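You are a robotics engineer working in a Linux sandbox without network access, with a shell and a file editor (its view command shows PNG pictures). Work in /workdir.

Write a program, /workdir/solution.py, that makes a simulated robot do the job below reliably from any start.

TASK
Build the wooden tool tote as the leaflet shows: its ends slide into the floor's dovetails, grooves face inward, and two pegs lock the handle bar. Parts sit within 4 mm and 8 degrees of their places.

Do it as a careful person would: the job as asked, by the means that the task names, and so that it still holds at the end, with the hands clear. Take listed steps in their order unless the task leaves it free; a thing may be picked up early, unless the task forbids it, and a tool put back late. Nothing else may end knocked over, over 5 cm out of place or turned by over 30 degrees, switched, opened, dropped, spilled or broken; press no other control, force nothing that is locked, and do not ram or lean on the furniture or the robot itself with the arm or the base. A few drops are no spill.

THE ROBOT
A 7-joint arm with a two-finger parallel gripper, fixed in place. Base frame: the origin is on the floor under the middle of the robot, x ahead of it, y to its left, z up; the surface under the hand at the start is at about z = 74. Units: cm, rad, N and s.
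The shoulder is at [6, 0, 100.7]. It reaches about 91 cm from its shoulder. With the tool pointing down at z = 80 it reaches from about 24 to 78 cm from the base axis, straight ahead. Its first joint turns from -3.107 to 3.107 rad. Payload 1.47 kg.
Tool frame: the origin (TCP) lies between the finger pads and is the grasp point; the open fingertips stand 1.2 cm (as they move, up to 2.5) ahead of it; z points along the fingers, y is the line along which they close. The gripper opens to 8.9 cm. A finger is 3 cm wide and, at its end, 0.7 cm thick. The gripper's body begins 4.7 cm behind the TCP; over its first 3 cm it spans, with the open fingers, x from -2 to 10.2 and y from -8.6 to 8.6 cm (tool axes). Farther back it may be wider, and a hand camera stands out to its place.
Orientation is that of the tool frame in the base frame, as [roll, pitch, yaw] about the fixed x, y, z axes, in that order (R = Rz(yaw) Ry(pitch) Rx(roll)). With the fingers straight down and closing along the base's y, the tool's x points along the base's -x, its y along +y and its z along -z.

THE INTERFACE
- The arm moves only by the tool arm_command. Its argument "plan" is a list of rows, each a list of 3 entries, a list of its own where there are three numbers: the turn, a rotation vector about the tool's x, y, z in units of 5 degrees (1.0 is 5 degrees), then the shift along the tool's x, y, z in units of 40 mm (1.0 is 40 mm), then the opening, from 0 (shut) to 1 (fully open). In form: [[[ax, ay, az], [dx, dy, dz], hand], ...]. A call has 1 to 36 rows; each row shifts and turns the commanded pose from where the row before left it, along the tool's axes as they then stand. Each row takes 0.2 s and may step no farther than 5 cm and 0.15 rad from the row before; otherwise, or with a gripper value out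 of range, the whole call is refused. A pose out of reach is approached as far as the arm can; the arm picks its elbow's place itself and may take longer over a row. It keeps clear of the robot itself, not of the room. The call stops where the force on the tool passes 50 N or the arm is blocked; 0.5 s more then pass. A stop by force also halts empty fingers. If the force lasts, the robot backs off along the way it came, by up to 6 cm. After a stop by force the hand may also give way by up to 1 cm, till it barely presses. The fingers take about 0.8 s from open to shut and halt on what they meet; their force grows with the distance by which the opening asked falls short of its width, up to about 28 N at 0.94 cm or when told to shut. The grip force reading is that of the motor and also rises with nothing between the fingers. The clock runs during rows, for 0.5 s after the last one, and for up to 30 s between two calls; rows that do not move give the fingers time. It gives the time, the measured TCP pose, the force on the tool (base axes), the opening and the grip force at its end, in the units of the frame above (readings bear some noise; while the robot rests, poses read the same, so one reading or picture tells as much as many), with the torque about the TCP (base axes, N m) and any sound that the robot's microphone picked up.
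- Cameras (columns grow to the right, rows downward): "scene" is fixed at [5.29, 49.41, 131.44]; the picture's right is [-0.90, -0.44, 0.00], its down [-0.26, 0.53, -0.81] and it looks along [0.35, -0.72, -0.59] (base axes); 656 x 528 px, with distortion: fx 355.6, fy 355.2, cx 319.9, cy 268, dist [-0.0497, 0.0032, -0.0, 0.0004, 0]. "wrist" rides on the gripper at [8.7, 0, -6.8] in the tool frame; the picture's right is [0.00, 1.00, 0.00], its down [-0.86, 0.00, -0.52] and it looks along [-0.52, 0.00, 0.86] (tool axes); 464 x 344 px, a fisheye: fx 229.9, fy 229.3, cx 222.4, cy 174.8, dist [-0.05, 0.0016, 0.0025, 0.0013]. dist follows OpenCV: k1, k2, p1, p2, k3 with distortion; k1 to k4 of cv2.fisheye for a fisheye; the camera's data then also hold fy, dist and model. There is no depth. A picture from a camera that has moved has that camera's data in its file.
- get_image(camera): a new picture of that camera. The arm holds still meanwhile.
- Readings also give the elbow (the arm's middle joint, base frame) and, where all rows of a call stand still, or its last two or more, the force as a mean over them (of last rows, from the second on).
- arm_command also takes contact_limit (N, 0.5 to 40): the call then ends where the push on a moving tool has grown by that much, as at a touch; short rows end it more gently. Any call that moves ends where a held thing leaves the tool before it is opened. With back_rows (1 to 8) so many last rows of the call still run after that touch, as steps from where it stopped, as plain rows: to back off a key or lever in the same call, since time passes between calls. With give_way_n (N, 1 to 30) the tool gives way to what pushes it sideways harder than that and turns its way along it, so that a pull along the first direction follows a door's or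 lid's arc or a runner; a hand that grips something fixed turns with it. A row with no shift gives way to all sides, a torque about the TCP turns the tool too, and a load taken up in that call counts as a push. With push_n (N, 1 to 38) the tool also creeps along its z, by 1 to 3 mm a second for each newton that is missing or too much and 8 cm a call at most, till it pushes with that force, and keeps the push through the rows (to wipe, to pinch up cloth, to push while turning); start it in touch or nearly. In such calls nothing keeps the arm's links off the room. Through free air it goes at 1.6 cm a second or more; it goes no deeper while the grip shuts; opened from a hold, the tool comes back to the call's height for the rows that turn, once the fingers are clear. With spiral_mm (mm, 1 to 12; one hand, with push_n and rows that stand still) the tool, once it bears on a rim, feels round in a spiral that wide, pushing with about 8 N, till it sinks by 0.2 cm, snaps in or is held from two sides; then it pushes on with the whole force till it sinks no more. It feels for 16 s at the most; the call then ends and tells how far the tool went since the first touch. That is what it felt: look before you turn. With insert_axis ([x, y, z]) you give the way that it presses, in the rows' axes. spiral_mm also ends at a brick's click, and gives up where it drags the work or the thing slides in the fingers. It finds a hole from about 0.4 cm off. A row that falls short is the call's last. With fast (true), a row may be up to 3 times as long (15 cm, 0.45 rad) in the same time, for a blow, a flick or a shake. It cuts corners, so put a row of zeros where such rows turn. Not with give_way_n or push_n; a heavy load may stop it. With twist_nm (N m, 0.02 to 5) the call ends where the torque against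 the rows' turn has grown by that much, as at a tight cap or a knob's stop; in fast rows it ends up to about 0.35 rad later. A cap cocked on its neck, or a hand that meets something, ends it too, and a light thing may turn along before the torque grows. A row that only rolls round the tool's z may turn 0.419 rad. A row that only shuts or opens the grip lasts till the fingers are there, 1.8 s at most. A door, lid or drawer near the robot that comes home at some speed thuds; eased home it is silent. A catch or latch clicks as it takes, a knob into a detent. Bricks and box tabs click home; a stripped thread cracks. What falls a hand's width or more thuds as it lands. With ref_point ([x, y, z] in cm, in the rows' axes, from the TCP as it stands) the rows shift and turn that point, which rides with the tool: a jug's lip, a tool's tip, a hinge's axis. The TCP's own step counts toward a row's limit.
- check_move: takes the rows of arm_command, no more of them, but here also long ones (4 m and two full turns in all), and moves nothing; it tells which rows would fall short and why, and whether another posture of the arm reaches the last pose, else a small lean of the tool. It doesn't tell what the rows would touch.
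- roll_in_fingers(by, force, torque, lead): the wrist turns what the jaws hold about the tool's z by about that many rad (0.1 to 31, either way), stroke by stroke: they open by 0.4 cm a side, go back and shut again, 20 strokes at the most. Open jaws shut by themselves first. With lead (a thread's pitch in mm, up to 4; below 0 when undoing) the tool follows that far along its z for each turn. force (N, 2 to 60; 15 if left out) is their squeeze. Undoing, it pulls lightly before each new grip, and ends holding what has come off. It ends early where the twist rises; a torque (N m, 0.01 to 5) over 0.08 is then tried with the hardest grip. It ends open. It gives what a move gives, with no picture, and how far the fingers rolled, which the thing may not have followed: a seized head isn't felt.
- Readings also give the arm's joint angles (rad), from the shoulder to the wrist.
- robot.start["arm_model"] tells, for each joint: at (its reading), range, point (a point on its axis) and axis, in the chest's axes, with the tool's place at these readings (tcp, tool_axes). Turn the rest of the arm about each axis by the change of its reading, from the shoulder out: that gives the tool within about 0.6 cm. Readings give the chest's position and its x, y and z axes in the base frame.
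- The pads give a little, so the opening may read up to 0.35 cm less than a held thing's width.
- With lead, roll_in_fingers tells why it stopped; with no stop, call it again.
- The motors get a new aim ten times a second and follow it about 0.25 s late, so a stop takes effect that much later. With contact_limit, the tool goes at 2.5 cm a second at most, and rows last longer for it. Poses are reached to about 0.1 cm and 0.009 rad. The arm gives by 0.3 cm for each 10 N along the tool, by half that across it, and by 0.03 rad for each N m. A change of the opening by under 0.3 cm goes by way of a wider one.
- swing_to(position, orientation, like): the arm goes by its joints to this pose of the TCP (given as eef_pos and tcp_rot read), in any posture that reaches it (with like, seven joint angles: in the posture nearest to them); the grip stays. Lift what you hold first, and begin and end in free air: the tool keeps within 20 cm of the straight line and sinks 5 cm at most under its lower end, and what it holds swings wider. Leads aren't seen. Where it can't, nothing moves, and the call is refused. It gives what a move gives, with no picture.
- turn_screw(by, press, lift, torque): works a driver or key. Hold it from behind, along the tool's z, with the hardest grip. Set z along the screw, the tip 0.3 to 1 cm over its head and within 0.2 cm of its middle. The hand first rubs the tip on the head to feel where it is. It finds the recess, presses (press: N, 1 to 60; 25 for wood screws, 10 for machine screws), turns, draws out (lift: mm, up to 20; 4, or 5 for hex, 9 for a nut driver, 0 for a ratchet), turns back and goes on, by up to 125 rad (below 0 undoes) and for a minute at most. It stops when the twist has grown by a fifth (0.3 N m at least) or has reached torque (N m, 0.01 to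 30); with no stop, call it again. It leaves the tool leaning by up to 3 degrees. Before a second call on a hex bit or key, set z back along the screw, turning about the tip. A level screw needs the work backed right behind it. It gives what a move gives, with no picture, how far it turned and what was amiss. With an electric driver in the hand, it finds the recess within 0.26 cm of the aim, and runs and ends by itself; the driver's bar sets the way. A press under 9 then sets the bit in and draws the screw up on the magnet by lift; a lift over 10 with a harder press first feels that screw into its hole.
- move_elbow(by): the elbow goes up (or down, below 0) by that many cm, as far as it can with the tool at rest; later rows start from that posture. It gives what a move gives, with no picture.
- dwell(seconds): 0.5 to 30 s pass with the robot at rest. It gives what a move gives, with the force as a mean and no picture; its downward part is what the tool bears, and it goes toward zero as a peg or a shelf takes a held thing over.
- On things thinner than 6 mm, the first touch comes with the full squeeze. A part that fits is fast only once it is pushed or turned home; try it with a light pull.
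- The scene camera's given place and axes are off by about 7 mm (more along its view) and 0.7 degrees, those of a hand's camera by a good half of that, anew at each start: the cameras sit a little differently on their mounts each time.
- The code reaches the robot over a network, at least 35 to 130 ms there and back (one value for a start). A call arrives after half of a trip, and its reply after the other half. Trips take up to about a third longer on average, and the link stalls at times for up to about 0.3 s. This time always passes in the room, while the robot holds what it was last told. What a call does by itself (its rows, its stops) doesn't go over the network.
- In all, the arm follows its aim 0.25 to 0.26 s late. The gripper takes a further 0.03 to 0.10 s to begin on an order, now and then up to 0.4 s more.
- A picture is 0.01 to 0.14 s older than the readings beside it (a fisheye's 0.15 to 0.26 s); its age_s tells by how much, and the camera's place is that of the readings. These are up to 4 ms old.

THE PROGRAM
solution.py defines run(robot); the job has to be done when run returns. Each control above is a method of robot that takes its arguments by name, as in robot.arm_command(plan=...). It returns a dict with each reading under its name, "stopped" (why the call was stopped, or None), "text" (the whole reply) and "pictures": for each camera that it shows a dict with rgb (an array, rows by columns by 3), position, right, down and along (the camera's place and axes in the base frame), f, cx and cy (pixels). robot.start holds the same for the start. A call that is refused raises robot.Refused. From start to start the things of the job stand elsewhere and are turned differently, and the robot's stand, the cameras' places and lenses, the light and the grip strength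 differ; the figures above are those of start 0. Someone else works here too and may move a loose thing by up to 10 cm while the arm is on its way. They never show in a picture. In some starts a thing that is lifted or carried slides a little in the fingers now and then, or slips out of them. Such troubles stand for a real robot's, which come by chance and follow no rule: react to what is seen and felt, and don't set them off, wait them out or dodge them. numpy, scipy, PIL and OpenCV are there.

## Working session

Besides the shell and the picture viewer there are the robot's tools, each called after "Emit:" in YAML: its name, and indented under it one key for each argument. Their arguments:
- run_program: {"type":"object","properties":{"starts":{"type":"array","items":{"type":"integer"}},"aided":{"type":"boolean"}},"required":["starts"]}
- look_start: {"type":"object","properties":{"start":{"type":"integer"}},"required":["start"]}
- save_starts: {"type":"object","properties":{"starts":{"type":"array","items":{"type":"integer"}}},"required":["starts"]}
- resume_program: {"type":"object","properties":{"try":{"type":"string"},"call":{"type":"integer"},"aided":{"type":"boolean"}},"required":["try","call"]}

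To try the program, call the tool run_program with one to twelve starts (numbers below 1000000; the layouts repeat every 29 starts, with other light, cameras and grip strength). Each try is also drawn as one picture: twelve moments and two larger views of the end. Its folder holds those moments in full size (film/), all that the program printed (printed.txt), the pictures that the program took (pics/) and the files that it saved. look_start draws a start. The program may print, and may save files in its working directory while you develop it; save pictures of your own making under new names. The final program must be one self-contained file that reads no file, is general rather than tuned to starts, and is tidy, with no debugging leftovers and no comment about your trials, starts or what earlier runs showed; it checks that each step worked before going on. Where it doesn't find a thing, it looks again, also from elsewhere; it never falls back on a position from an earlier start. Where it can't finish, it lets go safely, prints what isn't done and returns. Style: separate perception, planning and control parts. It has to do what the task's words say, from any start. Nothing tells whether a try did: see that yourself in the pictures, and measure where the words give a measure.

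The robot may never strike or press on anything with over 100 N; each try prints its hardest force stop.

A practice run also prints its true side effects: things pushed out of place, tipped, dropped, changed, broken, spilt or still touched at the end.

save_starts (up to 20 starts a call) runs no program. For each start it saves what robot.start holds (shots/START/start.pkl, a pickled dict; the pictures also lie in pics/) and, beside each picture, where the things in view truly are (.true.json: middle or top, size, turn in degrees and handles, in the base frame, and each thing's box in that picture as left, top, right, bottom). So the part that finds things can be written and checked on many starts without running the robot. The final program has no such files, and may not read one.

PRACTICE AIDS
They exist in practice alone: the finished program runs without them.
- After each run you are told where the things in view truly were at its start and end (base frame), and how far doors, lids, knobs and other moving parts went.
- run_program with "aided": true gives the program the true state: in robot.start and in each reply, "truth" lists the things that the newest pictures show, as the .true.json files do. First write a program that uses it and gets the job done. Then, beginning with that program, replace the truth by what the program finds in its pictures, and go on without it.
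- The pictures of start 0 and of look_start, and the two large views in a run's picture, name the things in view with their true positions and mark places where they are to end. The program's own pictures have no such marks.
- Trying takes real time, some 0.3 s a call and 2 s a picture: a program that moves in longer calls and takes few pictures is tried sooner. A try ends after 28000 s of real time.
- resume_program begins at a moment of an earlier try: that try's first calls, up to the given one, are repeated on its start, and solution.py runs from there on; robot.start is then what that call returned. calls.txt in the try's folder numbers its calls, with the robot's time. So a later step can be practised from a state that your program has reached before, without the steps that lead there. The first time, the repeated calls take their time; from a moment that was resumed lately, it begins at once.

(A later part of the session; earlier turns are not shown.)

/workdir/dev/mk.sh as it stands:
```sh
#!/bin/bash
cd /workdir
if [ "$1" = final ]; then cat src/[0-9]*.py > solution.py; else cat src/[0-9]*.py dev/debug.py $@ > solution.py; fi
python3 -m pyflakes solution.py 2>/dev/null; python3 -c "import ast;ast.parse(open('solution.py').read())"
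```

```bash
cd /workdir; sed -n 420,570p src/5_job.py; cat dev/t_floor.py; cat dev/drops.py; cat dev/debug.py
```

```text
        return None

    def plan(self, part, joint=None, entered=False):
        """A planner and its move: into the joint if a grip allows it, or else to a place for a better grip.

        A part that no other place would serve better may be taken with no room to spare.
        Where the hand has no room at all, the leaflet is taken to stand a little farther back.
        """
        racked = any(rack.left_for(part.shape, self.world.place_of(part)) is not None
                     for rack in rack_joints(part.shape, self.world.room(part)))
        for leeway in (0, 1, 2, 3):
            planner = Planner(self.world, part, leeway)
            move = joint and self.choose(planner, [joint], True, entered)
            if not move and joint and (racked or entered):
                move = self.choose(Planner(self.world, part, leeway, spare=0), [joint], True, entered)
            if not move and not entered:
                move = self.choose_rack(planner) or self.choose_detour(planner)
            if move:
                return planner, move
        move = self.first_in_reach(planner, planner.pushes(), True)
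        if not move:
            raise Trouble(f"there is no way to grip the {part.name}")
        return planner, move

    def stow(self, part, planner, move):
        """Brings a part to a place out of the way, where it can be gripped better."""
        if not move.width:
            return self.push(part, move)
        self.pick(part, move)
        self.carry(planner, move.joint)
        self.check_hold()
        if move.joint.rims:
            self.slide(move.joint)
        else:
            self.feel_to(move.joint.goal, 0.15, 3)
        self.let_go()
        part.T = settled(at_height(part.T, move.joint.goal[2, 3]), part.shape)
        self.inspect(part, resting(part.T))

    def join(self, part, joint, halfway, entered):
        """Fits the held part and lets it go. If that fails, draws it back; but a jammed end would lift the floor."""
        retreat = [self.held_pose()] if entered else [joint.mouth, joint.start]
        try:
            if part.shape is BAR:
                self.fit_bar(part, halfway)
            elif part.shape is END:
                self.fit_end(part)
            else:
                self.fit_from_above(part)
        except Slipped:
            raise
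        except Trouble:
            place = self.held_pose()
            jammed = part.shape is END and joint.holds(place) and joint.left(place) < joint.depth - 3
            if jammed or not self.arm.attempt(*[(self.tool_for(T), 0.3) for T in retreat], contact_limit=12) or entered:
                self.let_go()
            raise
        self.let_go()
        proud = self.press_peg(part) if part.shape is PEG else 0.0
        seat = shift(z=proud) @ seat_of(part, self.world)
        part.T = at_height(part.T, seat[2, 3]) if part.shape in (END, BAR) else seat
        self.inspect(part, SEATED, "scene")

    def advance(self, part):
        """Makes the next move that brings a part nearer to its seat."""
        world = self.world
        left = joint_of(part, world).left_for(part.shape, world.place_of(part))
        entered = left is not None
        halfway = part.shape is BAR and not (entered and left < SLOT_X + 1.5)
        joint = joint_of(part, world, halfway)
        for other in world.parts.values():
            if other not in (part, *self.built, *world.missing) and not entered and blocks(other, part, joint, world):
                return self.stow(other, *self.plan(other))
        planner, move = self.plan(part, joint, entered)
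        if move.joint is not joint:
            return self.stow(part, planner, move)
        self.pick(part, move)
        if not entered:
            self.carry(planner, joint)
        self.join(part, joint, halfway, entered)

    def is_home(self, part, slack):
        """Whether a part sits in its seat; one that slides in sideways may be so far short of it or beyond."""
        off, angle = misfit(part, seat_of(part, self.world), self.world)
        way = joint_of(part, self.world).way
        along = abs(off @ way) < slack if part.shape in (END, BAR) else off[2] < 0.25
        return part not in self.world.missing and along and np.linalg.norm(np.cross(off, way)) < 0.45 and angle < 4

    def install(self, part):
        unsure = part in self.world.missing
        self.built.discard(part)
        for attempt in range(self.ROUNDS):
            try:
                if self.held:
                    self.put_away()
                if unsure:
                    self.take_stock(part)
                    unsure = False
                if not self.is_home(part, 0.15 + 0.03 * attempt):
                    self.advance(part)
                if self.is_home(part, 0.15 + 0.03 * attempt):
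                    part.attach(self.world.floor)
                    self.built.add(part)
                    return
            except Trouble as trouble:
                print(f"Trouble with the {part.name}: {trouble}.")
                unsure = True
        raise Trouble(f"the {part.name} is not in its place")

    def review(self):
        """Looks the tote over and returns the parts that are not in their places."""
        world = self.world
        views = self.look_from(REVIEW_POSES)
        support = self.match(views, {part: SEATED for part in self.built})
        faults = []
        for name, part in world.parts.items():
            off, angle = misfit(part, world.floor.T @ SEATS[name], world)
            if part not in self.built or support[part].share < 0.4 or np.linalg.norm(off) > 0.4 or angle > 8:
                faults.append(name)
        return faults

    def free_hand(self):
        """Lets go safely of whatever is held, and rises."""
        for _ in range(2):
            if self.held:
                with contextlib.suppress(Trouble):
                    self.put_away()
        self.arm.attempt((at_height(self.arm.aim, max(self.arm.aim[2, 3], TABLE_Z + 26)), 2))

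    def build(self):
        """Returns the names of the parts that are not in their places at the end."""
        try:
            self.find_board()
            for name in STEPS:
                self.install(self.world.parts[name])
            return self.review()
        except Trouble as trouble:
            print(f"Giving up: {trouble}.")
            self.free_hand()
            return [name for name, part in self.world.parts.items() if part not in self.built]


def run(robot):
    faults = Builder(robot).build()
    print(f"Not done: {', '.join(faults)}." if faults else "The tote is built.")
from lib import *
import re,sys,os
def look(L,i):
    w,V=at_fit(L,i); tote=[b for b in w.bodies() if w.floor in b.chain()]
    def bal(): s=w.support(V,tote); return sum(s[b].balance for b in tote), s[w.floor].share
    b0=bal(); T0=w.floor.T
    w.fit(V,{w.floor:(0.5,0.5,0.3,0.03,0.015,0.015)},tote,(10,6,4,2,2)); b1=bal()
    return b0,b1,to_vector(w.floor.T),gap(T0,w.floor.T)
for run in sys.argv[1:]:
    L=load(run); n,_,st=run.partition('_'); T=open(f'/workdir/runs/{int(n):03d}_start{st}/out.txt').read().split('\n'); rows=[]
    for l in T:
        m=re.search(r'fit#(\d+) (\w+) .*floor s([\d.]+) fit s',l)
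        if m and m[2] in('inspect','check_hold','take_stock','review','fit_end') and float(m[3])<0.7:
            b0,b1,v,g=look(L,int(m[1])); rows.append((int(m[1]),m[2],round(b0[0]),round(b1[0]),round(b0[1],2),round(b1[1],2),round(g,2),np.round(v*(1,1,1,100,100,100),1).tolist()))
    print(run,len(rows))
    for r in (rows[:14] if run in('36_20','30_193') else sorted(rows,key=lambda r:r[2]-r[3])[:2]): print('  ',*r)

_attempt = Arm.attempt
_D = {}
def _att(self, *legs, **o):
    b = _B[0]
    if not _D:
        _D['rng'] = np.random.default_rng(int(abs(self.robot.start['ft_force'][0] * 1000 + self.robot.start['eef_pos'][0] * 1e5)) + SEED)
        p = np.array(WEIGHTS, float)
        _D['todo'] = set(_D['rng'].choice(list(SEATS), COUNT, replace=False, p=p / p.sum()))
    if sys._getframe(1).f_code.co_name == 'carry' and o.get('contact_limit') == 4 and len(legs) > 3 and b.held.name in _D['todo']:
        _D['todo'].discard(b.held.name)
        aims = self._aims(legs); k = int(_D['rng'].integers(1, len(aims) - 1)); aims = aims[:k + 1]
        for i in range(0, len(aims) - 1, 36): self._send(aims[i:i + 37], **o)
        print('** search DROP', b.held.name, np.round(apply(b.held_pose(), b.held.shape.middle), 1))
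        width = self.held_width; self.prepare_opening(width + 0.7); self._send([self.aim] * 9)
        self.hand, self.held_width = 0.0, width; self._send([self.aim] * 2)
        return False
    return _attempt(self, *legs, **o)
Arm.attempt = _att
SEED, COUNT, WEIGHTS = 1, 3, (2, 2, 2, 2, 1, 1, 1, 3, 1, 1)


# ---- development logging
import pickle, time, traceback, sys
np.set_printoptions(linewidth=200, suppress=True, precision=3)
LOG = []
def _fmt(v): return '[' + ' '.join('%6.2f' % x for x in v[:3]) + ' |' + ' '.join('%4.0f' % (x*1000) for x in v[3:]) + ']'
def _state(w):
    fr = dict(kit=w.kit, grip=w.grip, wc=w.wrist_camera, floor=w.floor, **w.parts)
    if w.scene_camera: fr['sc'] = w.scene_camera
    names = {id(f): k for k, f in fr.items()}; names[id(w.tool)] = 'tool'
    return dict(fr={k: (f.T.copy(), names.get(id(f.parent)), getattr(f, 'spread', 0)) for k, f in fr.items()}, missing=[m.name for m in w.missing])
_B = [None]
KNOWN = ('truth', 't', 'eef_pos', 'tcp_rot', 'ft_force', 'moment', 'width', 'finger_force', 'joint angles', 'stopped', 'text', 'pictures', 'elbow', 'chest position', 'chest axes', "joints allow a turn about the tool's z of")
class _Robot:
    def __init__(s, r): s._r = r; s.start = r.start; s.Refused = r.Refused; s.n = 0
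    def __getattr__(s, k):
        f = getattr(s._r, k)
        def g(**kw):
            s.n += 1
            r = f(**kw); b = _B[0]
            if k == 'get_image': s.truth = r.get('truth')
            if k in ('arm_command', 'swing_to'):
                K = inverse(b.world.kit.T); fo = K[:3, :3] @ np.array(r['ft_force']); mo = K[:3, :3] @ np.array(r['moment'])
                fs = sys._getframe(1); names = []
                while fs and len(names) < 3:
                    if fs.f_code.co_name not in ('_send', 'attempt', 'move', '<genexpr>', 'g', 'h'): names.append(fs.f_code.co_name)
                    fs = fs.f_back
                o = {a: (np.round(v, 2).tolist() if not isinstance(v, bool) else v) for a, v in kw.items() if a not in ('plan', 'like', 'position', 'orientation')}
                A = b.arm.aim
                for row in kw.get('plan', []): A = A @ from_vector(np.r_[np.array(row[1]) * 4, np.array(row[0]) * np.radians(5)])
                Tm = pose(r['eef_pos'], Rotation.from_euler('xyz', r['tcp_rot']).as_matrix())
                e = np.r_[K[:3, :3] @ (Tm[:3, 3] - A[:3, 3]), K[:3, :3] @ to_vector(Tm @ inverse(A))[3:]]
                st = (r['stopped'] or '').replace('the force on the tool changed by as much as was asked', 'TOUCH').split(';')[0]
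                extra = {a: r[a] for a in r if a not in KNOWN and a != 'mean force' and not a.startswith('stopped in')}
                print('%3d %5.1f %-22s n%-2d at %s e%s F %s M %s w %.2f %s %s %s' % (s.n, r['t'], '<'.join(names[:2]), len(kw.get('plan', [])), np.round(apply(K, r['eef_pos']), 2), _fmt(e), np.round(fo, 1), np.round(mo, 2), r['width'], ' '.join('%s=%s' % (a[:2], v) for a, v in o.items()), st, extra or ''), '')
            return r
        return g
_view = World.view
def _v(self, picture, tool, opening):
    v = _view(self, picture, tool, opening); v.id = len(LOG)
    LOG.append(dict(kind='view', pic=picture, tool=tool, opening=opening, call=getattr(_B[0].arm.robot, 'n', 0), truth=_B[0].arm.robot.__dict__.get('truth'))); return v
World.view = _v
_fit = World.fit
def _f(self, views, free, *a, **kw):
    before = _state(self); T0 = {f: f.T for f in free}
    s = _fit(self, views, free, *a, **kw)
    if sys._getframe(1).f_code.co_name in QUIET: return s
    LOG.append(dict(kind='fit', views=[v.id for v in views], before=before, after=_state(self)))
    b = _B[0]; self.tool.T = views[0].tool
    out = ['      fit#%d %s kit%s' % (len(LOG)-1, sys._getframe(2).f_code.co_name, _fmt(to_vector(inverse(T0.get(self.kit, self.kit.T)) @ self.kit.T)))]
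    if self.grip in free: out.append('grip' + _fmt(to_vector(self.grip.T)))
    for p in self.parts.values():
        if (p is b.held) or (p in free and len(views) < 3 and max(free[p]) > 0.07):
            P = inverse(self.floor.world()) @ p.world(); S = SEATS[p.name]
            if gap(P, RACKS[p.name][1]) < gap(P, S): S = RACKS[p.name][1]
            out.append('%s %s s%.2f' % (p.name, _fmt(np.r_[P[:3, 3] - S[:3, 3], to_vector(P @ inverse(S))[3:]]), s[p].share) + ' b%.0f' % s[p].balance)
    print(*out, 'floor s%.2f fit s%.2f' % (s[self.floor].share, s[self.fittings].share), *['LOW %s %.2f %.0f' % (p.name, *s[p]) for p in self.parts.values() if s[p].share < 0.6 and s[p].balance < -5])
    return s
QUIET = ('_tried', 'refit')
World.fit = _f
_run = run
_init = Builder.__init__
def _i(self, robot): _B[0] = self; _init(self, robot)
Builder.__init__ = _i
def run(robot):
    import builtins; out = open('out.txt', 'w'); real = sys.stdout; sys.stdout = out
    t0 = time.process_time()
    try: _run(_Robot(robot))
    except Exception: traceback.print_exc(file=sys.stdout)
    w = _B[0].world
    print('kit', w.kit.T[:3, 3], heading(w.kit.T), 'mount', _fmt(to_vector(inverse(CAMERA_MOUNT) @ w.wrist_camera.T)), 'spread', w.wrist_camera.spread, w.scene_camera.spread, 'cpu', time.process_time() - t0)
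    sys.stdout = real; out.close(); print(''.join(l[:130] + '\n' for l in open('out.txt').read().split('\n') if l.startswith(('Trouble', 'Giving', 'Not done', 'The tote', '** search')) or 'Error' in l))
    pickle.dump(LOG, open('log.pkl', 'wb'))

_srun = Search.run
def _s(self, likely):
    t = time.process_time(); before = _state(self.world); ok = _srun(self, likely); p = self.part
    LOG.append(dict(kind='fit', views=[v.id for v in self.views], before=before, after=_state(self.world), trail=self.trail, likely=likely, part=p.name))
    sup = _fit(self.world, self.views, {self.world.grip: HELD_FAST}, [p], (2,))[p]
    print('** search#%d' % (len(LOG) - 1), p.name, ok, 'mid', apply(p.T, p.shape.middle), 'up', p.T[2, :3], 'head %.0f s%.2f b%.0f  %.0fs' % (heading(p.T), *sup, time.process_time() - t))
    return ok
Search.run = _s
_choose = Builder.choose
def _c(self, planner, joints, exact_only, entered=False):
    t = time.process_time(); n = self.arm.robot.n; m = _choose(self, planner, joints, exact_only, entered)
    def d(T): c = planner.coordinates(T); return '(%.1f %.1f %.1f f%.0f t%.0f,%.0f)' % (*c[:3], *np.degrees(c[3:]))
    if m or exact_only: print('** choose', planner.part.name, 'exact' if exact_only else 'stow', 'entered' if entered else '', m and 'w%.1f %s -> %s' % (m.width, d(planner.place @ m.naming @ m.grip), d(m.joint.goal @ m.grip)), 'checks %d %.1fs' % (self.arm.robot.n - n, time.process_time() - t))
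    return m
Builder.choose = _c

_refit = World.refit
def _r(self, views, frame, part, uncertainty, offsets, gain=0.0):
    T = frame.T; t = time.process_time(); s = _refit(self, views, frame, part, uncertainty, offsets, gain)
    if frame.T is not T: print('      ** refit', part.name, _fmt(to_vector(inverse(T) @ frame.T)), 's%.2f b%.0f %.1fs' % (*s, time.process_time() - t))
    return s
World.refit = _r

_fs = World.follow_slide
def _fs2(self, views, part, gain):
    T = self.grip.T; res = _fs(self, views, part, gain); tr = LOG[views[-1].id].get('truth'); self.tool.T = views[0].tool; m = ''
    if tr:
        mid = apply(part.world(), part.shape.middle); t = min(tr, key=lambda t: np.linalg.norm(t['centre'] - mid)); zs = apply(part.world(), part.shape.corners)[:, 2]
        m = 'truth off %s foot/top %s' % (np.round(self.kit.T[:3, :3].T @ (t['centre'] - mid), 2), np.round(np.array(t['foot_top_z']) - (zs.min(), zs.max()), 2))
    if m or self.grip.T is not T: print('      ** slide', part.name, 'TAKEN' if self.grip.T is not T else 'no', m)
    return res
World.follow_slide = _fs2

_rv = Builder.review
def _rv2(self):
    f = _rv(self); w = self.world
    for name, part in w.parts.items():
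        off, angle = misfit(part, w.floor.T @ SEATS[name], w); print('** review', name, np.round(off, 2), round(angle, 1))
    return f
Builder.review = _rv2
```

```bash
cd /workdir; sed -n 1,330p src/2_perception.py
```

```text
# ======================================================================================
# Perception
# ======================================================================================

# How far a frame may be off, as three shifts and three turns in its own axes.
ANYHOW = (0.7, 0.7, 0.7, 0.1, 0.1, 0.1)
NUDGED = (0.3, 0.3, 0.03, 0.0005, 0.0005, 0.006)
SEATED = (0.15, 0.15, 0.02, 0.005, 0.01, 0.01)
TILTED = (0.1, 0.08, 0.02, 0.003, 0.05, 0.003)
IN_STOPS = (0.04, 0.04, 0.004, 0.0005, 0.0005, 0.002)
IN_PLAY = (0.06, 0.06, 0.02, 0.003, 0.003, 0.002)
HELD_FAST = (0.03, 0.03, 0.02, 0.002, 0.002, 0.002)
STEADY = (0.05, 0.05, 0.05, 0.001, 0.001, 0.001)
SLID = (0.2, 0.03, 0.6, 0.002, 0.06, 0.002)

MODEL_ERROR = 0.09     # an edge that is seen within this distance, or within a pixel, counts as confirmed
LEAST_SLIDE = 0.27     # a smaller slide in the fingers cannot be told from the parts' rounded corners
LINE_WORTH = 3.0       # the points along one straight edge err together, so they count as this many at most


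# The share of a body's edges that pictures confirm, and the amount confirmed less twice the amount denied.
Support = collections.namedtuple("Support", "share balance")

# A pose at which a part may lie, its support, and whether it would rest on something there.
Finding = collections.namedtuple("Finding", "rests balance share T")


def vertical_axes(T):
    return np.abs(T[2, :3]) > 0.9999


def resting(T):
    """How far a loose part at this pose on the board may be off. One that lies level only shifts and swivels."""
    upright = vertical_axes(T)
    if not upright.any():
        return 0.3, 0.3, 0.3, 0.02, 0.02, 0.02
    return (*np.where(upright, 0.004, 0.3), *np.where(upright, 0.02, 0.001))


def lengthwise(part):
    """Poses along a long part, most of whose edges match wherever it is taken to be along them."""
    return [part.T @ shift(x) for x in np.linspace(-10.5, 10.5, 31) if part.shape.size[0] > 20]


def slid(grip, tool):
    """Poses of the grip frame in which the held part has sunk and swivelled between the pads."""
    down = unit(-tool[2, :3] * (1, 0, 1))
    return [shift(*(far * down)) @ grip.T @ turn("y", angle)
            for far, angle in itertools.product((0, 0.3, 0.6, 1, 1.5, 2.2, 3), range(-12, 13, 4))]


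def levelled(T, shape, axis):
    """The pose turned about the shape's middle till one of its axes is vertical."""
    up, middle = np.copysign(1, T[2, axis]) * T[:3, axis], shift(*apply(T, shape.middle))
    tilt = unit(np.cross(up, (0, 0, 1))) * np.arccos(min(up[2], 1))
    return middle @ from_vector(np.r_[0, 0, 0, tilt]) @ inverse(middle) @ T


def settled(T, shape, degrees=10):
    """The pose made level and set on the nearest level surface, if it is so within the angle."""
    if np.abs(T[2, :3]).max() < np.cos(np.radians(degrees)):
        return T
    T = levelled(T, shape, np.argmax(np.abs(T[2, :3])))
    rise = min(np.array(LEVELS) - apply(T, shape.corners)[:, 2].min(), key=abs)
    return shift(z=rise) @ T if abs(rise) < 0.3 else T


class Frame:
    """A pose given in a parent frame, and the shape that stands there, if any."""

    def __init__(self, T, parent=None, shape=None, name=""):
        self.T, self.parent, self.shape, self.name = T, parent, shape, name

    def chain(self):
        return (self.parent.chain() if self.parent else []) + [self]

    def world(self):
        return self.parent.world() @ self.T if self.parent else self.T

    def attach(self, parent):
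        self.T, self.parent = inverse(parent.world()) @ self.world(), parent


class Camera(Frame):
    """A camera's frame, and by how many pixels its bright patches spread into dark ones."""
    spread = 0.0


def camera_pose(picture):
    U, _, V = np.linalg.svd(np.array([picture["right"], picture["down"], picture["along"]]).T)
    return pose(picture["position"], U @ V)


class View:
    """One picture, with the frame of its camera and the hand as it then stood."""

    def __init__(self, picture, camera, tool, opening):
        self.camera, self.tool = camera, tool
        self.focal = np.array([picture["f"], picture["fy"]])
        self.centre = np.array([picture["cx"], picture["cy"]])
        self.dist = np.array(picture["dist"], float)
        self.fisheye = picture["model"] == "fisheye"
        self.hand = hand_shape(round(opening, 1), with_camera=not self.fisheye)
        self.rgb = picture["rgb"].astype(np.float32)
        self.tone = 16 * np.sqrt(self.rgb + 4)
        self.size = np.array(self.rgb.shape[1::-1])
        self.woodness = self._woodness()

    def _woodness(self):
        """From 0 for grey, blue or green to 1 for the colours of wood."""
        red, green, blue = cv2.split(np.log(cv2.GaussianBlur(self.rgb, (0, 0), 0.8) + 6))
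        warm, rosy = red - blue, red - green
        grey = (np.abs(warm) < 0.3) & (green > 3.6) & (green < 5.4)
        warm, rosy = warm - np.median(warm[grey]), rosy - np.median(rosy[grey])
        return np.clip((warm - 0.12) / 0.15, 0, 1) * np.clip(rosy / 0.06, 0, 1)

    def pixels(self, q):
        """Projects points given in the camera's frame."""
        k, r = self.dist, np.hypot(q[..., 0], q[..., 1]) + 1e-9
        if self.fisheye:
            t = np.minimum(np.arctan2(r, q[..., 2]), 1.5)
            bent = t * np.polyval([k[3], k[2], k[1], k[0], 1], t * t)
            return q[..., :2] * (bent / r)[..., None] * self.focal + self.centre
        z = np.maximum(q[..., 2], 0.5 * r)
        x, y = q[..., 0] / z, q[..., 1] / z
        r2 = x * x + y * y
        gain = np.polyval([k[4], k[1], k[0], 1], r2)
        return np.stack([x * gain + 2 * k[2] * x * y + k[3] * (r2 + 2 * x * x),
                         y * gain + 2 * k[3] * x * y + k[2] * (r2 + 2 * y * y)], -1) * self.focal + self.centre

    def project(self, points):
        return self.pixels(apply(inverse(self.camera.world()), points))

    def covers(self, uv):
        inside = np.all((uv > 4) & (uv < self.size - 5), axis=-1)
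        return inside & (np.linalg.norm(uv - self.centre, axis=-1) < 0.95 * self.focal[0]) if self.fisheye else inside

    def sample(self, image, uv):
        """The image at pixel positions, given as an array of rows, columns and 2."""
        return cv2.remap(image, uv.astype(np.float32), None, cv2.INTER_CUBIC, borderMode=cv2.BORDER_REPLICATE)

    def nearest(self, image, uv):
        at = np.clip(np.rint(uv).astype(int), 0, self.size - 1)
        return image[at[..., 1], at[..., 0]]


class Edges:
    """The edge points of one body that a view should show, and where it does show them."""

    def __init__(self, view, body, index):
        self.view, self.body = view, body
        self.points, self.lines = body.shape.points[index], body.shape.lines[index]
        T = body.world()
        self.uv = view.project(apply(T, self.points))
        step = view.project(apply(T, self.points + body.shape.steps[index])) - self.uv
        self.along = unit(step)
        self.normal = self.along[:, ::-1] * (1, -1)
        self.weight = np.minimum(np.linalg.norm(step, axis=1) / 5, 1)
        distance = np.linalg.norm(apply(T, self.points) - view.camera.world()[:3, 3], axis=1)
        self.slack = np.maximum(MODEL_ERROR * view.focal[0] / distance, 1)
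        self.seen = self.uv
        self.found = np.zeros(len(index), bool)

    def search(self, reach):
        """Finds the strongest step in colour across each edge, within so many pixels."""
        s = np.arange(-reach - 1, reach + 1.01, 0.5)
        line = self.uv[:, None] + s[:, None] * self.normal[:, None]
        profile = sum(self.view.sample(self.view.tone, line + o * self.along[:, None]) for o in (-1.3, 0, 1.3)) / 3
        change = profile[:, 2:] - profile[:, :-2]
        grey = change.mean(2, keepdims=True)
        g = np.linalg.norm(grey + 2 * (change - grey), axis=2)
        peaks = g[:, 1:-1] * (g[:, 1:-1] >= np.maximum(g[:, 2:], g[:, :-2]))
        i = (np.sqrt(peaks) * np.exp(-0.5 * (s[2:-2] / reach) ** 2)).argmax(1)
        rows = np.arange(len(g))
        a, b, c = g[rows, i], g[rows, i + 1], g[rows, i + 2]
        offset = s[i + 2] + np.clip(0.25 * (a - c) / np.minimum(a - 2 * b + c, -1e-6), -0.5, 0.5)
        light = (profile ** 2).mean(2)
        after, before = light[rows, np.minimum(i + 6, len(s) - 1)], light[rows, np.maximum(i - 2, 0)]
        self.contrast = (after - before) / (after + before)
        self.seen = self.uv + (offset + self.view.camera.spread * self.contrast)[:, None] * self.normal
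        self.found = peaks[rows, i] > 5
        self.strength = np.minimum(peaks[rows, i] / 15, 1)

    def misses(self):
        return ((self.view.project(apply(self.body.world(), self.points)) - self.seen) * self.normal).sum(1)

    def confirmed(self):
        return self.found & (np.abs(self.misses()) < self.slack)

    def slopes(self, frame):
        """How the misses change with a small motion of the frame, in its own axes."""
        sign = (frame in self.body.chain()) - (frame in self.view.camera.chain())
        if not sign:
            return None
        F = frame.world()
        p = apply(self.body.world(), self.points)
        ahead = self.view.project(p[None] + 1e-3 * F[:3, :3].T[:, None]) - self.view.project(p)
        g = 1e3 * (ahead * self.normal).sum(2).T
        return sign * np.c_[g, np.cross(apply(inverse(F), p), g)]


class World:
    """What is known of the board, the parts and the cameras, and the means to match it with pictures."""

    def __init__(self):
        self.kit = Frame(shift(z=TABLE_Z + BOARD_THICKNESS))
        self.tool = Frame(pose())
        self.grip = Frame(pose(), self.tool, name="grip")
        self.wrist_camera = Camera(CAMERA_MOUNT, self.tool)
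        self.scene_camera = None
        self.board = Frame(pose(), self.kit, BOARD, "board")
        self.fittings = Frame(pose(), self.kit, FITTINGS, "fittings")
        self.floor = Frame(pose(), self.kit, FLOOR, "floor")
        self.parts = {name: Frame(T, self.kit, shape, name) for name, (shape, T) in RACKS.items()}
        self.missing = set()

    def bodies(self):
        return [b for b in (self.board, self.fittings, self.floor, *self.parts.values()) if b not in self.missing]

    def place_of(self, frame):
        """A frame's pose on the board."""
        return inverse(self.kit.T) @ frame.world()

    def room(self, without, leeway=0.0):
        """The free space that is left by all known bodies but one and by the leaflet, set back by the leeway."""
        solids = [(body.shape, self.place_of(body)) for body in self.bodies() if body is not without]
        return Room(-BOARD_THICKNESS, solids + [(LEAFLET_SPACE, shift(y=leeway))])

    def view(self, picture, tool, opening):
        if picture["model"] != "fisheye":
            self.scene_camera = self.scene_camera or Camera(camera_pose(picture))
            return View(picture, self.scene_camera, tool, opening)
        finer_axes = camera_pose(picture)[:3, :3] @ CAMERA_MOUNT[:3, :3].T
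        return View(picture, self.wrist_camera, pose(tool[:3, 3], finer_axes), opening)

    def in_sight(self, view, points, blockers):
        """Which points, given in the base frame, the view shows."""
        self.tool.T = view.tool
        eye = view.camera.world()[:3, 3]
        index = np.flatnonzero(view.covers(view.project(points)))
        for solid, T, grow in [(view.hand, view.tool, 0.12)] + [(b.shape, b.world(), -0.015) for b in blockers]:
            back = inverse(T)
            index = index[~solid.hides(apply(back, points[index]), apply(back, eye), grow)]
        return index

    def edges(self, view, bodies, reach):
        """Looks for the bodies' edges near where they should be."""
        self.tool.T = view.tool
        result = []
        for body in bodies:
            index = self.in_sight(view, apply(body.world(), body.shape.points), self.bodies())
            if len(index):
                result.append(Edges(view, body, index))
                result[-1].search(reach)
        if result and reach <= 3:
            self._mute_crowded(result)
        return result

    @staticmethod
    def _mute_crowded(edges):
        """Edges that run side by side within a few pixels blur into one."""
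        uv, normal = np.vstack([e.uv for e in edges]), np.vstack([e.normal for e in edges])
        i, j = cKDTree(uv).query_pairs(4.0, output_type="ndarray").T
        apart = np.abs(((uv[i] - uv[j]) * normal[i]).sum(1))
        close = (apart > 0.4) & (apart < 2.5) & (np.abs((normal[i] * normal[j]).sum(1)) > 0.9)
        scale = np.ones(len(uv))
        scale[np.r_[i[close], j[close]]] = 0.1
        for e, part in zip(edges, np.split(scale, np.cumsum([len(e.uv) for e in edges])[:-1])):
            e.weight = e.weight * part

    def fit(self, views, free, bodies=None, reaches=(6, 3, 2), expected=None):
        """Moves the free frames till the bodies' edges lie on those in the views.

        free gives each frame's uncertainty about its expected pose: three shifts and three turns in
        its own axes. Returns the support that the views give to each body.
        """
        frames = list(free)
        prior = [(expected or {}).get(f, f.T) for f in frames]
        stiffness = 1 / np.concatenate([free[f] for f in frames]) ** 2
        for reach in reaches:
            matches = [e for view in views for e in self.edges(view, bodies or self.bodies(), reach)]
            rows = [self._equations(e, frames) for e in matches]
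            if not rows:
                break
            J, miss, weight = (np.concatenate(column) for column in zip(*rows))
            away = np.concatenate([to_vector(inverse(T) @ f.T) for T, f in zip(prior, frames)])
            step = np.zeros(len(away))
            for softness in np.geomspace(reach / 2, reach / 5, 8):
                w = weight / (1 + ((miss + J @ step) / softness) ** 2) / 0.6 ** 2
                step = -np.linalg.solve((J.T * w) @ J + np.diag(stiffness), (J.T * w) @ miss + stiffness * away)
            for f, change in zip(frames, step.reshape(-1, 6)):
                f.T = f.T @ from_vector(change)
        return self._support(matches)

    def support(self, views, bodies):
        """The support that the views give to each of the bodies where it now stands."""
        return self._support([e for view in views for e in self.edges(view, bodies, 2)])

    def refit(self, views, frame, part, uncertainty, starts, gain=0.0):
        """Matches a part's edges anew from several poses of a frame, in case they have caught on the wrong ones.

        The best match is kept if it raises the share of confirmed edges by the gain. Returns the part's support.
        """
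        start = frame.T
        old = self.support(views, [part])[part]
        matches = []
        for T, reaches in itertools.product(starts, ((8, 4, 2, 2), (3, 2))):
            frame.T = T
            matches.append((self.fit(views, {frame: uncertainty}, [part], reaches)[part], frame.T))
        new, T = max(matches, key=lambda match: match[0].balance - 3 * gap(start, match[1]), default=(old, start))
        support, frame.T = (new, T) if new.balance > old.balance + 6 and new.share > old.share + gain else (old, start)
        return support

    def follow_slide(self, views, part, suspect):
        """Moves the grip frame after a held part that has slid, if the edges that a slide displaces bear that out.

        It takes little evidence where a slide is suspected, and much where the part would not have sunk.
        Tells whether it has slid.
        """
        def height():
            return apply(views[0].tool @ self.grip.T @ part.T, part.shape.middle)[2]

        def confirmed():
            matches = []
            for e in (e for view in views for e in self.edges(view, [part], 2)):
                e.weight = e.weight * np.minimum(((e.slopes(self.grip) * SLID) ** 2).sum(1) / (2 * e.slack) ** 2, 1)
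                matches.append(e)
            return self._support(matches)[part].share
```

```bash
cd /workdir; sed -n 330,600p src/2_perception.py
```

```text
        start, top, before = self.grip.T, height(), confirmed()
        if suspect or before < 0.9:
            self.refit(views, self.grip, part, SLID, slid(self.grip, views[0].tool))
            gain = 0.03 if suspect else 0.1 if height() < top - 0.15 else 0.2
            if confirmed() < before + gain or gap(start, self.grip.T) < LEAST_SLIDE:
                self.grip.T = start
        if part.shape in (END, SIDE) and self.support(views, [part])[part].share < 0.75:
            self.refit(views, self.grip, part, SLID, self._likely_grips(views, part), gain=0.12)
        return self.grip.T is not start

    def _likely_grips(self, views, part):
        """Of all the poses of the grip frame that keep the part between the pads, those that best suit the views."""
        self.missing.add(part)
        clues = [Clues(self, view) for view in views]
        self.missing.discard(part)
        x, z, angle = np.mgrid[-5:5.1:0.3, -5:5.1:0.3, -0.7:0.71:0.05].reshape(3, -1)
        turns = Rotation.from_rotvec(np.outer(angle, (0, 1, 0)))
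        grips = poses(turns.apply(np.c_[x, 0 * x, z]), turns) @ self.grip.T
        grips = grips[part.shape.distance(apply(np.linalg.inv(grips @ part.T), [(0, 0, 1)])[:, 0]) < 1]
        places, surface = self.place_of(self.tool) @ grips @ part.T, part.shape.surface(100)
        scores = [sum(c.scores(batch, part.shape, surface) for c in clues) for batch in np.array_split(places, 20)]
        return distinct(grips[np.argsort(-np.concatenate(scores))[:300]], 0.7)[:25]

    def lean_of(self, end, views):
        """How far the window of a seated end is off its slot; 0 where the views show too little of it."""
        seated = end.T
        tilted = [seated @ turn("y", angle) for angle in np.linspace(-9, 9, 13)]
        support = self.refit(views, end, end, TILTED, tilted, gain=0.1)
        window, end.T = apply(end.T, (0, 0, WINDOW_Z[1])), seated
        return abs(abs(window[0]) - SLOT_X) if support.balance > 15 else 0.0

    def _equations(self, edges, frames):
        self.tool.T = edges.view.tool
        slopes = [edges.slopes(f) for f in frames]
        J = np.hstack([np.zeros((len(edges.uv), 6)) if s is None else s for s in slopes])
        weight = edges.weight * edges.found * edges.strength
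        shared_error = np.bincount(edges.lines, weight)[edges.lines] / LINE_WORTH
        return J, edges.misses(), weight / (1 + shared_error)

    def _support(self, matches):
        totals = {}
        for e in matches:
            self.tool.T = e.view.tool
            totals[e.body] = totals.get(e.body, 0) + np.array([e.weight @ e.confirmed(), e.weight.sum()])
        support = collections.defaultdict(lambda: Support(0.0, 0.0))
        for body, (good, total) in totals.items():
            support[body] = Support(good / (total + 2), good - 2 * (total - good))
        return support

    def learn_spread(self, views):
        """Measures how far the camera of these views puts edges to their dark side."""
        matches = [e for view in views for e in self.edges(view, self.bodies(), 2)]
        shifted = total = 0.0
        for e in matches:
            self.tool.T = e.view.tool
            miss = e.misses()
            weight = e.weight * e.found * (np.abs(miss) < 1.2) * e.contrast
            shifted, total = shifted + weight @ miss, total + weight @ e.contrast
        views[0].camera.spread += shifted / (total + 5)

    def guess_kit(self, views):
        """The board's pose that best explains where the views show wood, and how well it does."""
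        heights, z = np.arange(0.6, 14, 1.8), self.kit.T[2, 3]

        def lattice(reach):
            axis = np.arange(-reach, reach + 1.0)
            return np.stack(np.meshgrid(heights, axis, axis, indexing="ij")[::-1], -1)

        cells = lattice(42)
        wooden = [b for b in self.bodies() if b is not self.board and b.shape is not BAR]
        distance = np.min([b.shape.distance(apply(inverse(b.T), cells)) for b in wooden], axis=0)
        wood = distance < 0.3
        bare = (distance > 1.5) & (BOARD.distance(cells) < 1)
        pattern = (wood / wood.sum() - bare / bare.sum()).astype(np.float32)

        room, evidence = lattice(120) + (0, 0, z), 0
        for view in views:
            self.tool.T = view.tool
            uv = view.project(room)
            evidence = evidence + (view.nearest(view.woodness, uv) - 0.3) * view.covers(uv) / len(views)
        evidence = evidence.astype(np.float32)

        def best_at(angle):
            M = cv2.getRotationMatrix2D((42, 42), -float(angle), 1)
            score = sum(cv2.matchTemplate(e, cv2.warpAffine(p, M, p.shape), cv2.TM_CCORR)
                        for e, p in zip(evidence, pattern))
            y, x = np.unravel_index(score.argmax(), score.shape)
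            return score[y, x], x - 78.0, y - 78.0, angle

        rough = max(best_at(angle) for angle in range(0, 360, 5))[3]
        score, x, y, angle = max(best_at(angle) for angle in rough + np.arange(-4, 4.1, 0.5))
        return score, shift(x, y, z) @ turn("z", angle)


class Clues:
    """What a view shows that no known body explains, mapped onto the board's plane as seen from the camera."""
    CORNER, PIXEL, SIZE, BINS = np.array([-56.0, -34.0]), 0.2, np.array([560, 340]), 8

    def __init__(self, world, view):
        plane = np.moveaxis(np.indices(self.SIZE), 0, -1) * self.PIXEL + self.CORNER
        plane = np.dstack([plane, np.zeros(self.SIZE)])
        rays = apply(world.kit.T, plane.reshape(-1, 3))

        def mask(index):
            return ndimage.binary_erosion(np.isin(np.arange(len(rays)), index).reshape(self.SIZE))

        in_view = mask(world.in_sight(view, rays, []))
        bare = mask(world.in_sight(view, rays, [body for body in world.bodies() if body is not world.board]))
        self.eye = world.place_of(view.camera)[:3, 3]
        uv = view.project(rays).reshape(*self.SIZE, 2)
        wood = 2 * view.nearest(view.woodness, uv) - 1
        self.wood = bare * np.where(BOARD.distance(plane) < 2, wood, np.minimum(wood, 0))

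        tone = view.sample(view.tone, uv)
        du, dv = (cv2.Sobel(tone, cv2.CV_32F, *order) / 4 for order in ((0, 1), (1, 0)))
        strength = np.minimum(np.sqrt((du ** 2 + dv ** 2).sum(2)) / 40, 1)
        direction = np.arctan2(2 * (du * dv).sum(2), (du ** 2 - dv ** 2).sum(2)) / 2 + np.pi / 2
        known = np.zeros((self.BINS, *self.SIZE), bool)
        for body in world.bodies():
            index = world.in_sight(view, apply(body.world(), body.shape.points), world.bodies())
            T, points, steps = world.place_of(body), body.shape.points[index], body.shape.steps[index]
            known[self._edge_cells(apply(T, points), apply(T, points + steps))] = True
        known = ndimage.maximum_filter(known, (3, 4, 4), mode="wrap")
        self.edges = np.array([strength * np.maximum(np.cos(2 * (direction - k * np.pi / self.BINS)), 0) ** 3
                               for k in range(self.BINS)]) * ~known
        self.edges = (ndimage.gaussian_filter(self.edges, (0, 0.8, 0.8)) - 0.15) * in_view * ~known

    def _spots(self, points):
        rays = points - self.eye
        return (self.eye[:2] + rays[..., :2] * self.eye[2] / np.maximum(-rays[..., 2:], 1) - self.CORNER) / self.PIXEL

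    def _cells(self, spots):
        return tuple(np.moveaxis(np.clip((spots + 0.5).astype(int), 0, self.SIZE - 1), -1, 0))

    def _edge_cells(self, points, next_points):
        spots = self._spots(points)
        step = self._spots(next_points) - spots
        bins = np.rint(np.arctan2(step[..., 1], step[..., 0]) * self.BINS / np.pi).astype(int) % self.BINS
        return (bins, *self._cells(spots))

    def wood_at(self, points):
        """1 where the view shows new wood, -1 where it shows none, 0 where it cannot tell."""
        return self.wood[self._cells(self._spots(points))]

    def scores(self, T, shape, surface):
        """How much of the new wood and the new edges a shape would account for at each of the poses."""
        eye = np.einsum("nji,nj->ni", T[:, :3, :3], self.eye - T[:, :3, 3])
        points, normals = surface
        area = np.maximum((unit(eye[:, None] - points) * normals).sum(-1), 0) / np.linalg.norm(normals, axis=1).sum()
        some = slice(None, None, max(1, len(shape.points) // 90))
        ends = shape.points[some], shape.points[some] + shape.steps[some]
        facing = np.einsum("npd,pfd->npf", eye[:, None] - ends[0], shape.faces[some]).max(-1) > 0
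        edges = self.edges[self._edge_cells(apply(T, ends[0]), apply(T, ends[1]))]
        return (self.wood_at(apply(T, points)) * area).sum(1) + (edges * facing).mean(1)


class Search:
    """Finds a missing part however it lies, given views and some poses that it had lately."""

    def __init__(self, world, part, views, trail):
        self.world, self.part, self.views, self.trail = world, part, views, np.array(trail)
        self.room = world.room(part)
        self.random = np.random.default_rng(len(views))
        self.surface = part.shape.surface(100)
        self.hull = np.vstack([self.surface[0], part.shape.corners[::3]])
        self.clues = [Clues(world, view) for view in views if view.fisheye]

    def _scores(self, T):
        afloat_or_sunk = np.maximum(np.abs(self.room.clearance(T, self.hull, order=0)) - 0.3, 0)
        return np.mean([c.scores(T, self.part.shape, self.surface) for c in self.clues], axis=0) - 0.04 * afloat_or_sunk

    def _guesses(self, count):
        """Resting poses at new wood or near the trail, turned as on the trail or with some face about level."""
        random, shape = self.random, self.part.shape

        def scatter(*sizes):
            return random.normal(size=(count, 3)) * random.choice(sizes, (count, 1))

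        cells = np.mgrid[-40:40:0.7, -19:17:0.7, 0.3:12:0.7].reshape(3, -1).T
        odds = np.maximum(sum(c.wood_at(cells) for c in self.clues) - 1, 1e-6) ** 2
        at_wood = cells[random.choice(len(cells), count, p=odds / odds.sum())]
        trail = self.trail[random.integers(len(self.trail), size=count)]
        near_trail = apply(trail, [shape.middle])[:, 0] + scatter(1, 4)
        level = (Rotation.from_rotvec(np.outer(random.uniform(0, 2 * np.pi, count), (0, 0, 1)))
                 * Rotation.create_group("O")[random.integers(24, size=count)])
        kept, from_wood = random.random((2, count, 1)) < np.array([0.3, 0.5])[:, None, None]
        rotations = Rotation.from_matrix(np.where(kept[..., None], trail[:, :3, :3], level.as_matrix()))
        rotations = Rotation.from_rotvec(scatter(0.01, 0.1, 0.5)) * rotations
        anchors = np.where(from_wood, self.hull[random.integers(len(self.hull), size=count)], shape.middle)
        positions = np.where(from_wood, at_wood, near_trail) - rotations.apply(anchors)
        return self.room.lowered(poses(positions, rotations), self.hull)

    def _climb(self, T, tries=30):
        """Improves each pose by ever smaller random steps; returns them with the best first."""
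        shape, count = self.part.shape, len(T) * tries
        for size in np.geomspace(1, 0.06, 22):
            steps = self.random.normal(size=(count, 6)) * size * (self.random.random((count, 6)) < 0.5)
            steps[::tries] = 0
            moves = poses(steps[:, :3], Rotation.from_rotvec(steps[:, 3:] * 2.5 / shape.size.max()))
            trials = np.repeat(T, tries, axis=0) @ shift(*shape.middle) @ moves @ shift(*-shape.middle)
            scores = self._scores(trials).reshape(len(T), tries)
            T = trials[np.arange(len(T)) * tries + scores.argmax(1)]
        return T[np.argsort(-scores.max(1))]

    def _candidates(self):
        shape, guesses = self.part.shape, self._guesses(40000)
        scores = np.concatenate([self._scores(batch) for batch in np.split(guesses, 40)])
        flips = [pose()] + [shape.turned(axis, 180) for axis in "xyz"]
        found = []
        for T in self._climb(guesses[np.argsort(-scores)[:60]]):
            if len(found) < 20 and all(gap(T, other) > 1.5 for other in found):
                found += [T @ flip for flip in flips]
        return found + [T @ shape.turned("x", 90) for T in found[::4] if shape is BAR]

    def _tried(self, T, uncertainty, reaches=(7, 4, 3, 2)):
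        """Matches the part's edges from a pose."""
        part = self.part
        part.T = T
        support = self.world.fit(self.views, {part: uncertainty}, [part], reaches)[part]
        return Finding(abs(self.room.clearance(part.T, part.shape.skin)) < 0.35, support.balance, support.share, part.T)

    def _borne(self, T):
        """Whether the part would have something under it on all sides of its middle."""
        shape = self.part.shape
        touching = shape.skin[self.room.clearance(shift(z=-0.1) @ T, shape.skin[:, None]) < 0.15]
        spokes = apply(T, touching) - apply(T, shape.middle)
        return all((spokes @ turn("z", angle)[:3, 0] > -0.7).any() for angle in range(0, 360, 30))

    def _holes_seen(self, T):
        """How much more of the rims of the bar's peg holes the views confirm than deny, where they face them."""
        self.part.T, total = T, 0.0
        for view in self.views:
            for e in self.world.edges(view, [self.part], 2):
                x, y, z = e.points.T
                rays = unit(apply(inverse(self.part.world()), view.camera.world()[:3, 3]) - e.points)
                rims = (np.abs(np.abs(x) - PEG_HOLE_X) < 0.85) & (np.abs(y) < 0.6) & (np.abs(z) > 0.99)
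                total += (e.weight * rims * (z * rays[:, 2] > 0.5)) @ (2 * e.confirmed() - 1)
        return total

    def run(self, likely):
        """Tries the best candidates and the likely poses; keeps the best and tells whether it convinces.

        A level pose is preferred to a tilted one that the pictures do not support clearly better.
        """
        world, part, merit = self.world, self.part, operator.attrgetter("rests", "balance")
        part.parent = world.kit
        world.missing.discard(part)
        findings = sorted((self._tried(T, ANYHOW) for T in self._candidates() + likely), key=merit)
        part.T = findings[-1].T
        world.refit(self.views, part, part, ANYHOW, lengthwise(part))
        best = self._tried(part.T, ANYHOW)
        starts = [settled(T, part.shape, 20) for T in [finding.T for finding in (best, *findings[-8:])] + likely]
        level = [self._tried(T, resting(T), reaches) for T in starts if vertical_axes(T).any()
                 for reaches in ((7, 4, 3, 2), (3, 2))]
        rivals = [finding for finding in level if finding.rests and finding.balance > 0.55 * best.balance
                  and (finding.share > best.share - 0.04 or finding.balance > best.balance - 4)
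                  and self._borne(finding.T)]
        best = max(rivals, key=merit, default=best)
        part.T = max(best.T, best.T @ turn("x", 90), key=self._holes_seen) if part.shape is BAR else best.T
        if not (best.rests and best.share > 0.7 and best.balance > 8):
            world.missing.add(part)
        return part not in world.missing
```

```bash
cd /workdir; cp -r src dev/src_037; dev/mk.sh; grep -c "DROP" solution.py; wc -l solution.py
```

```text
0
2243 solution.py
```

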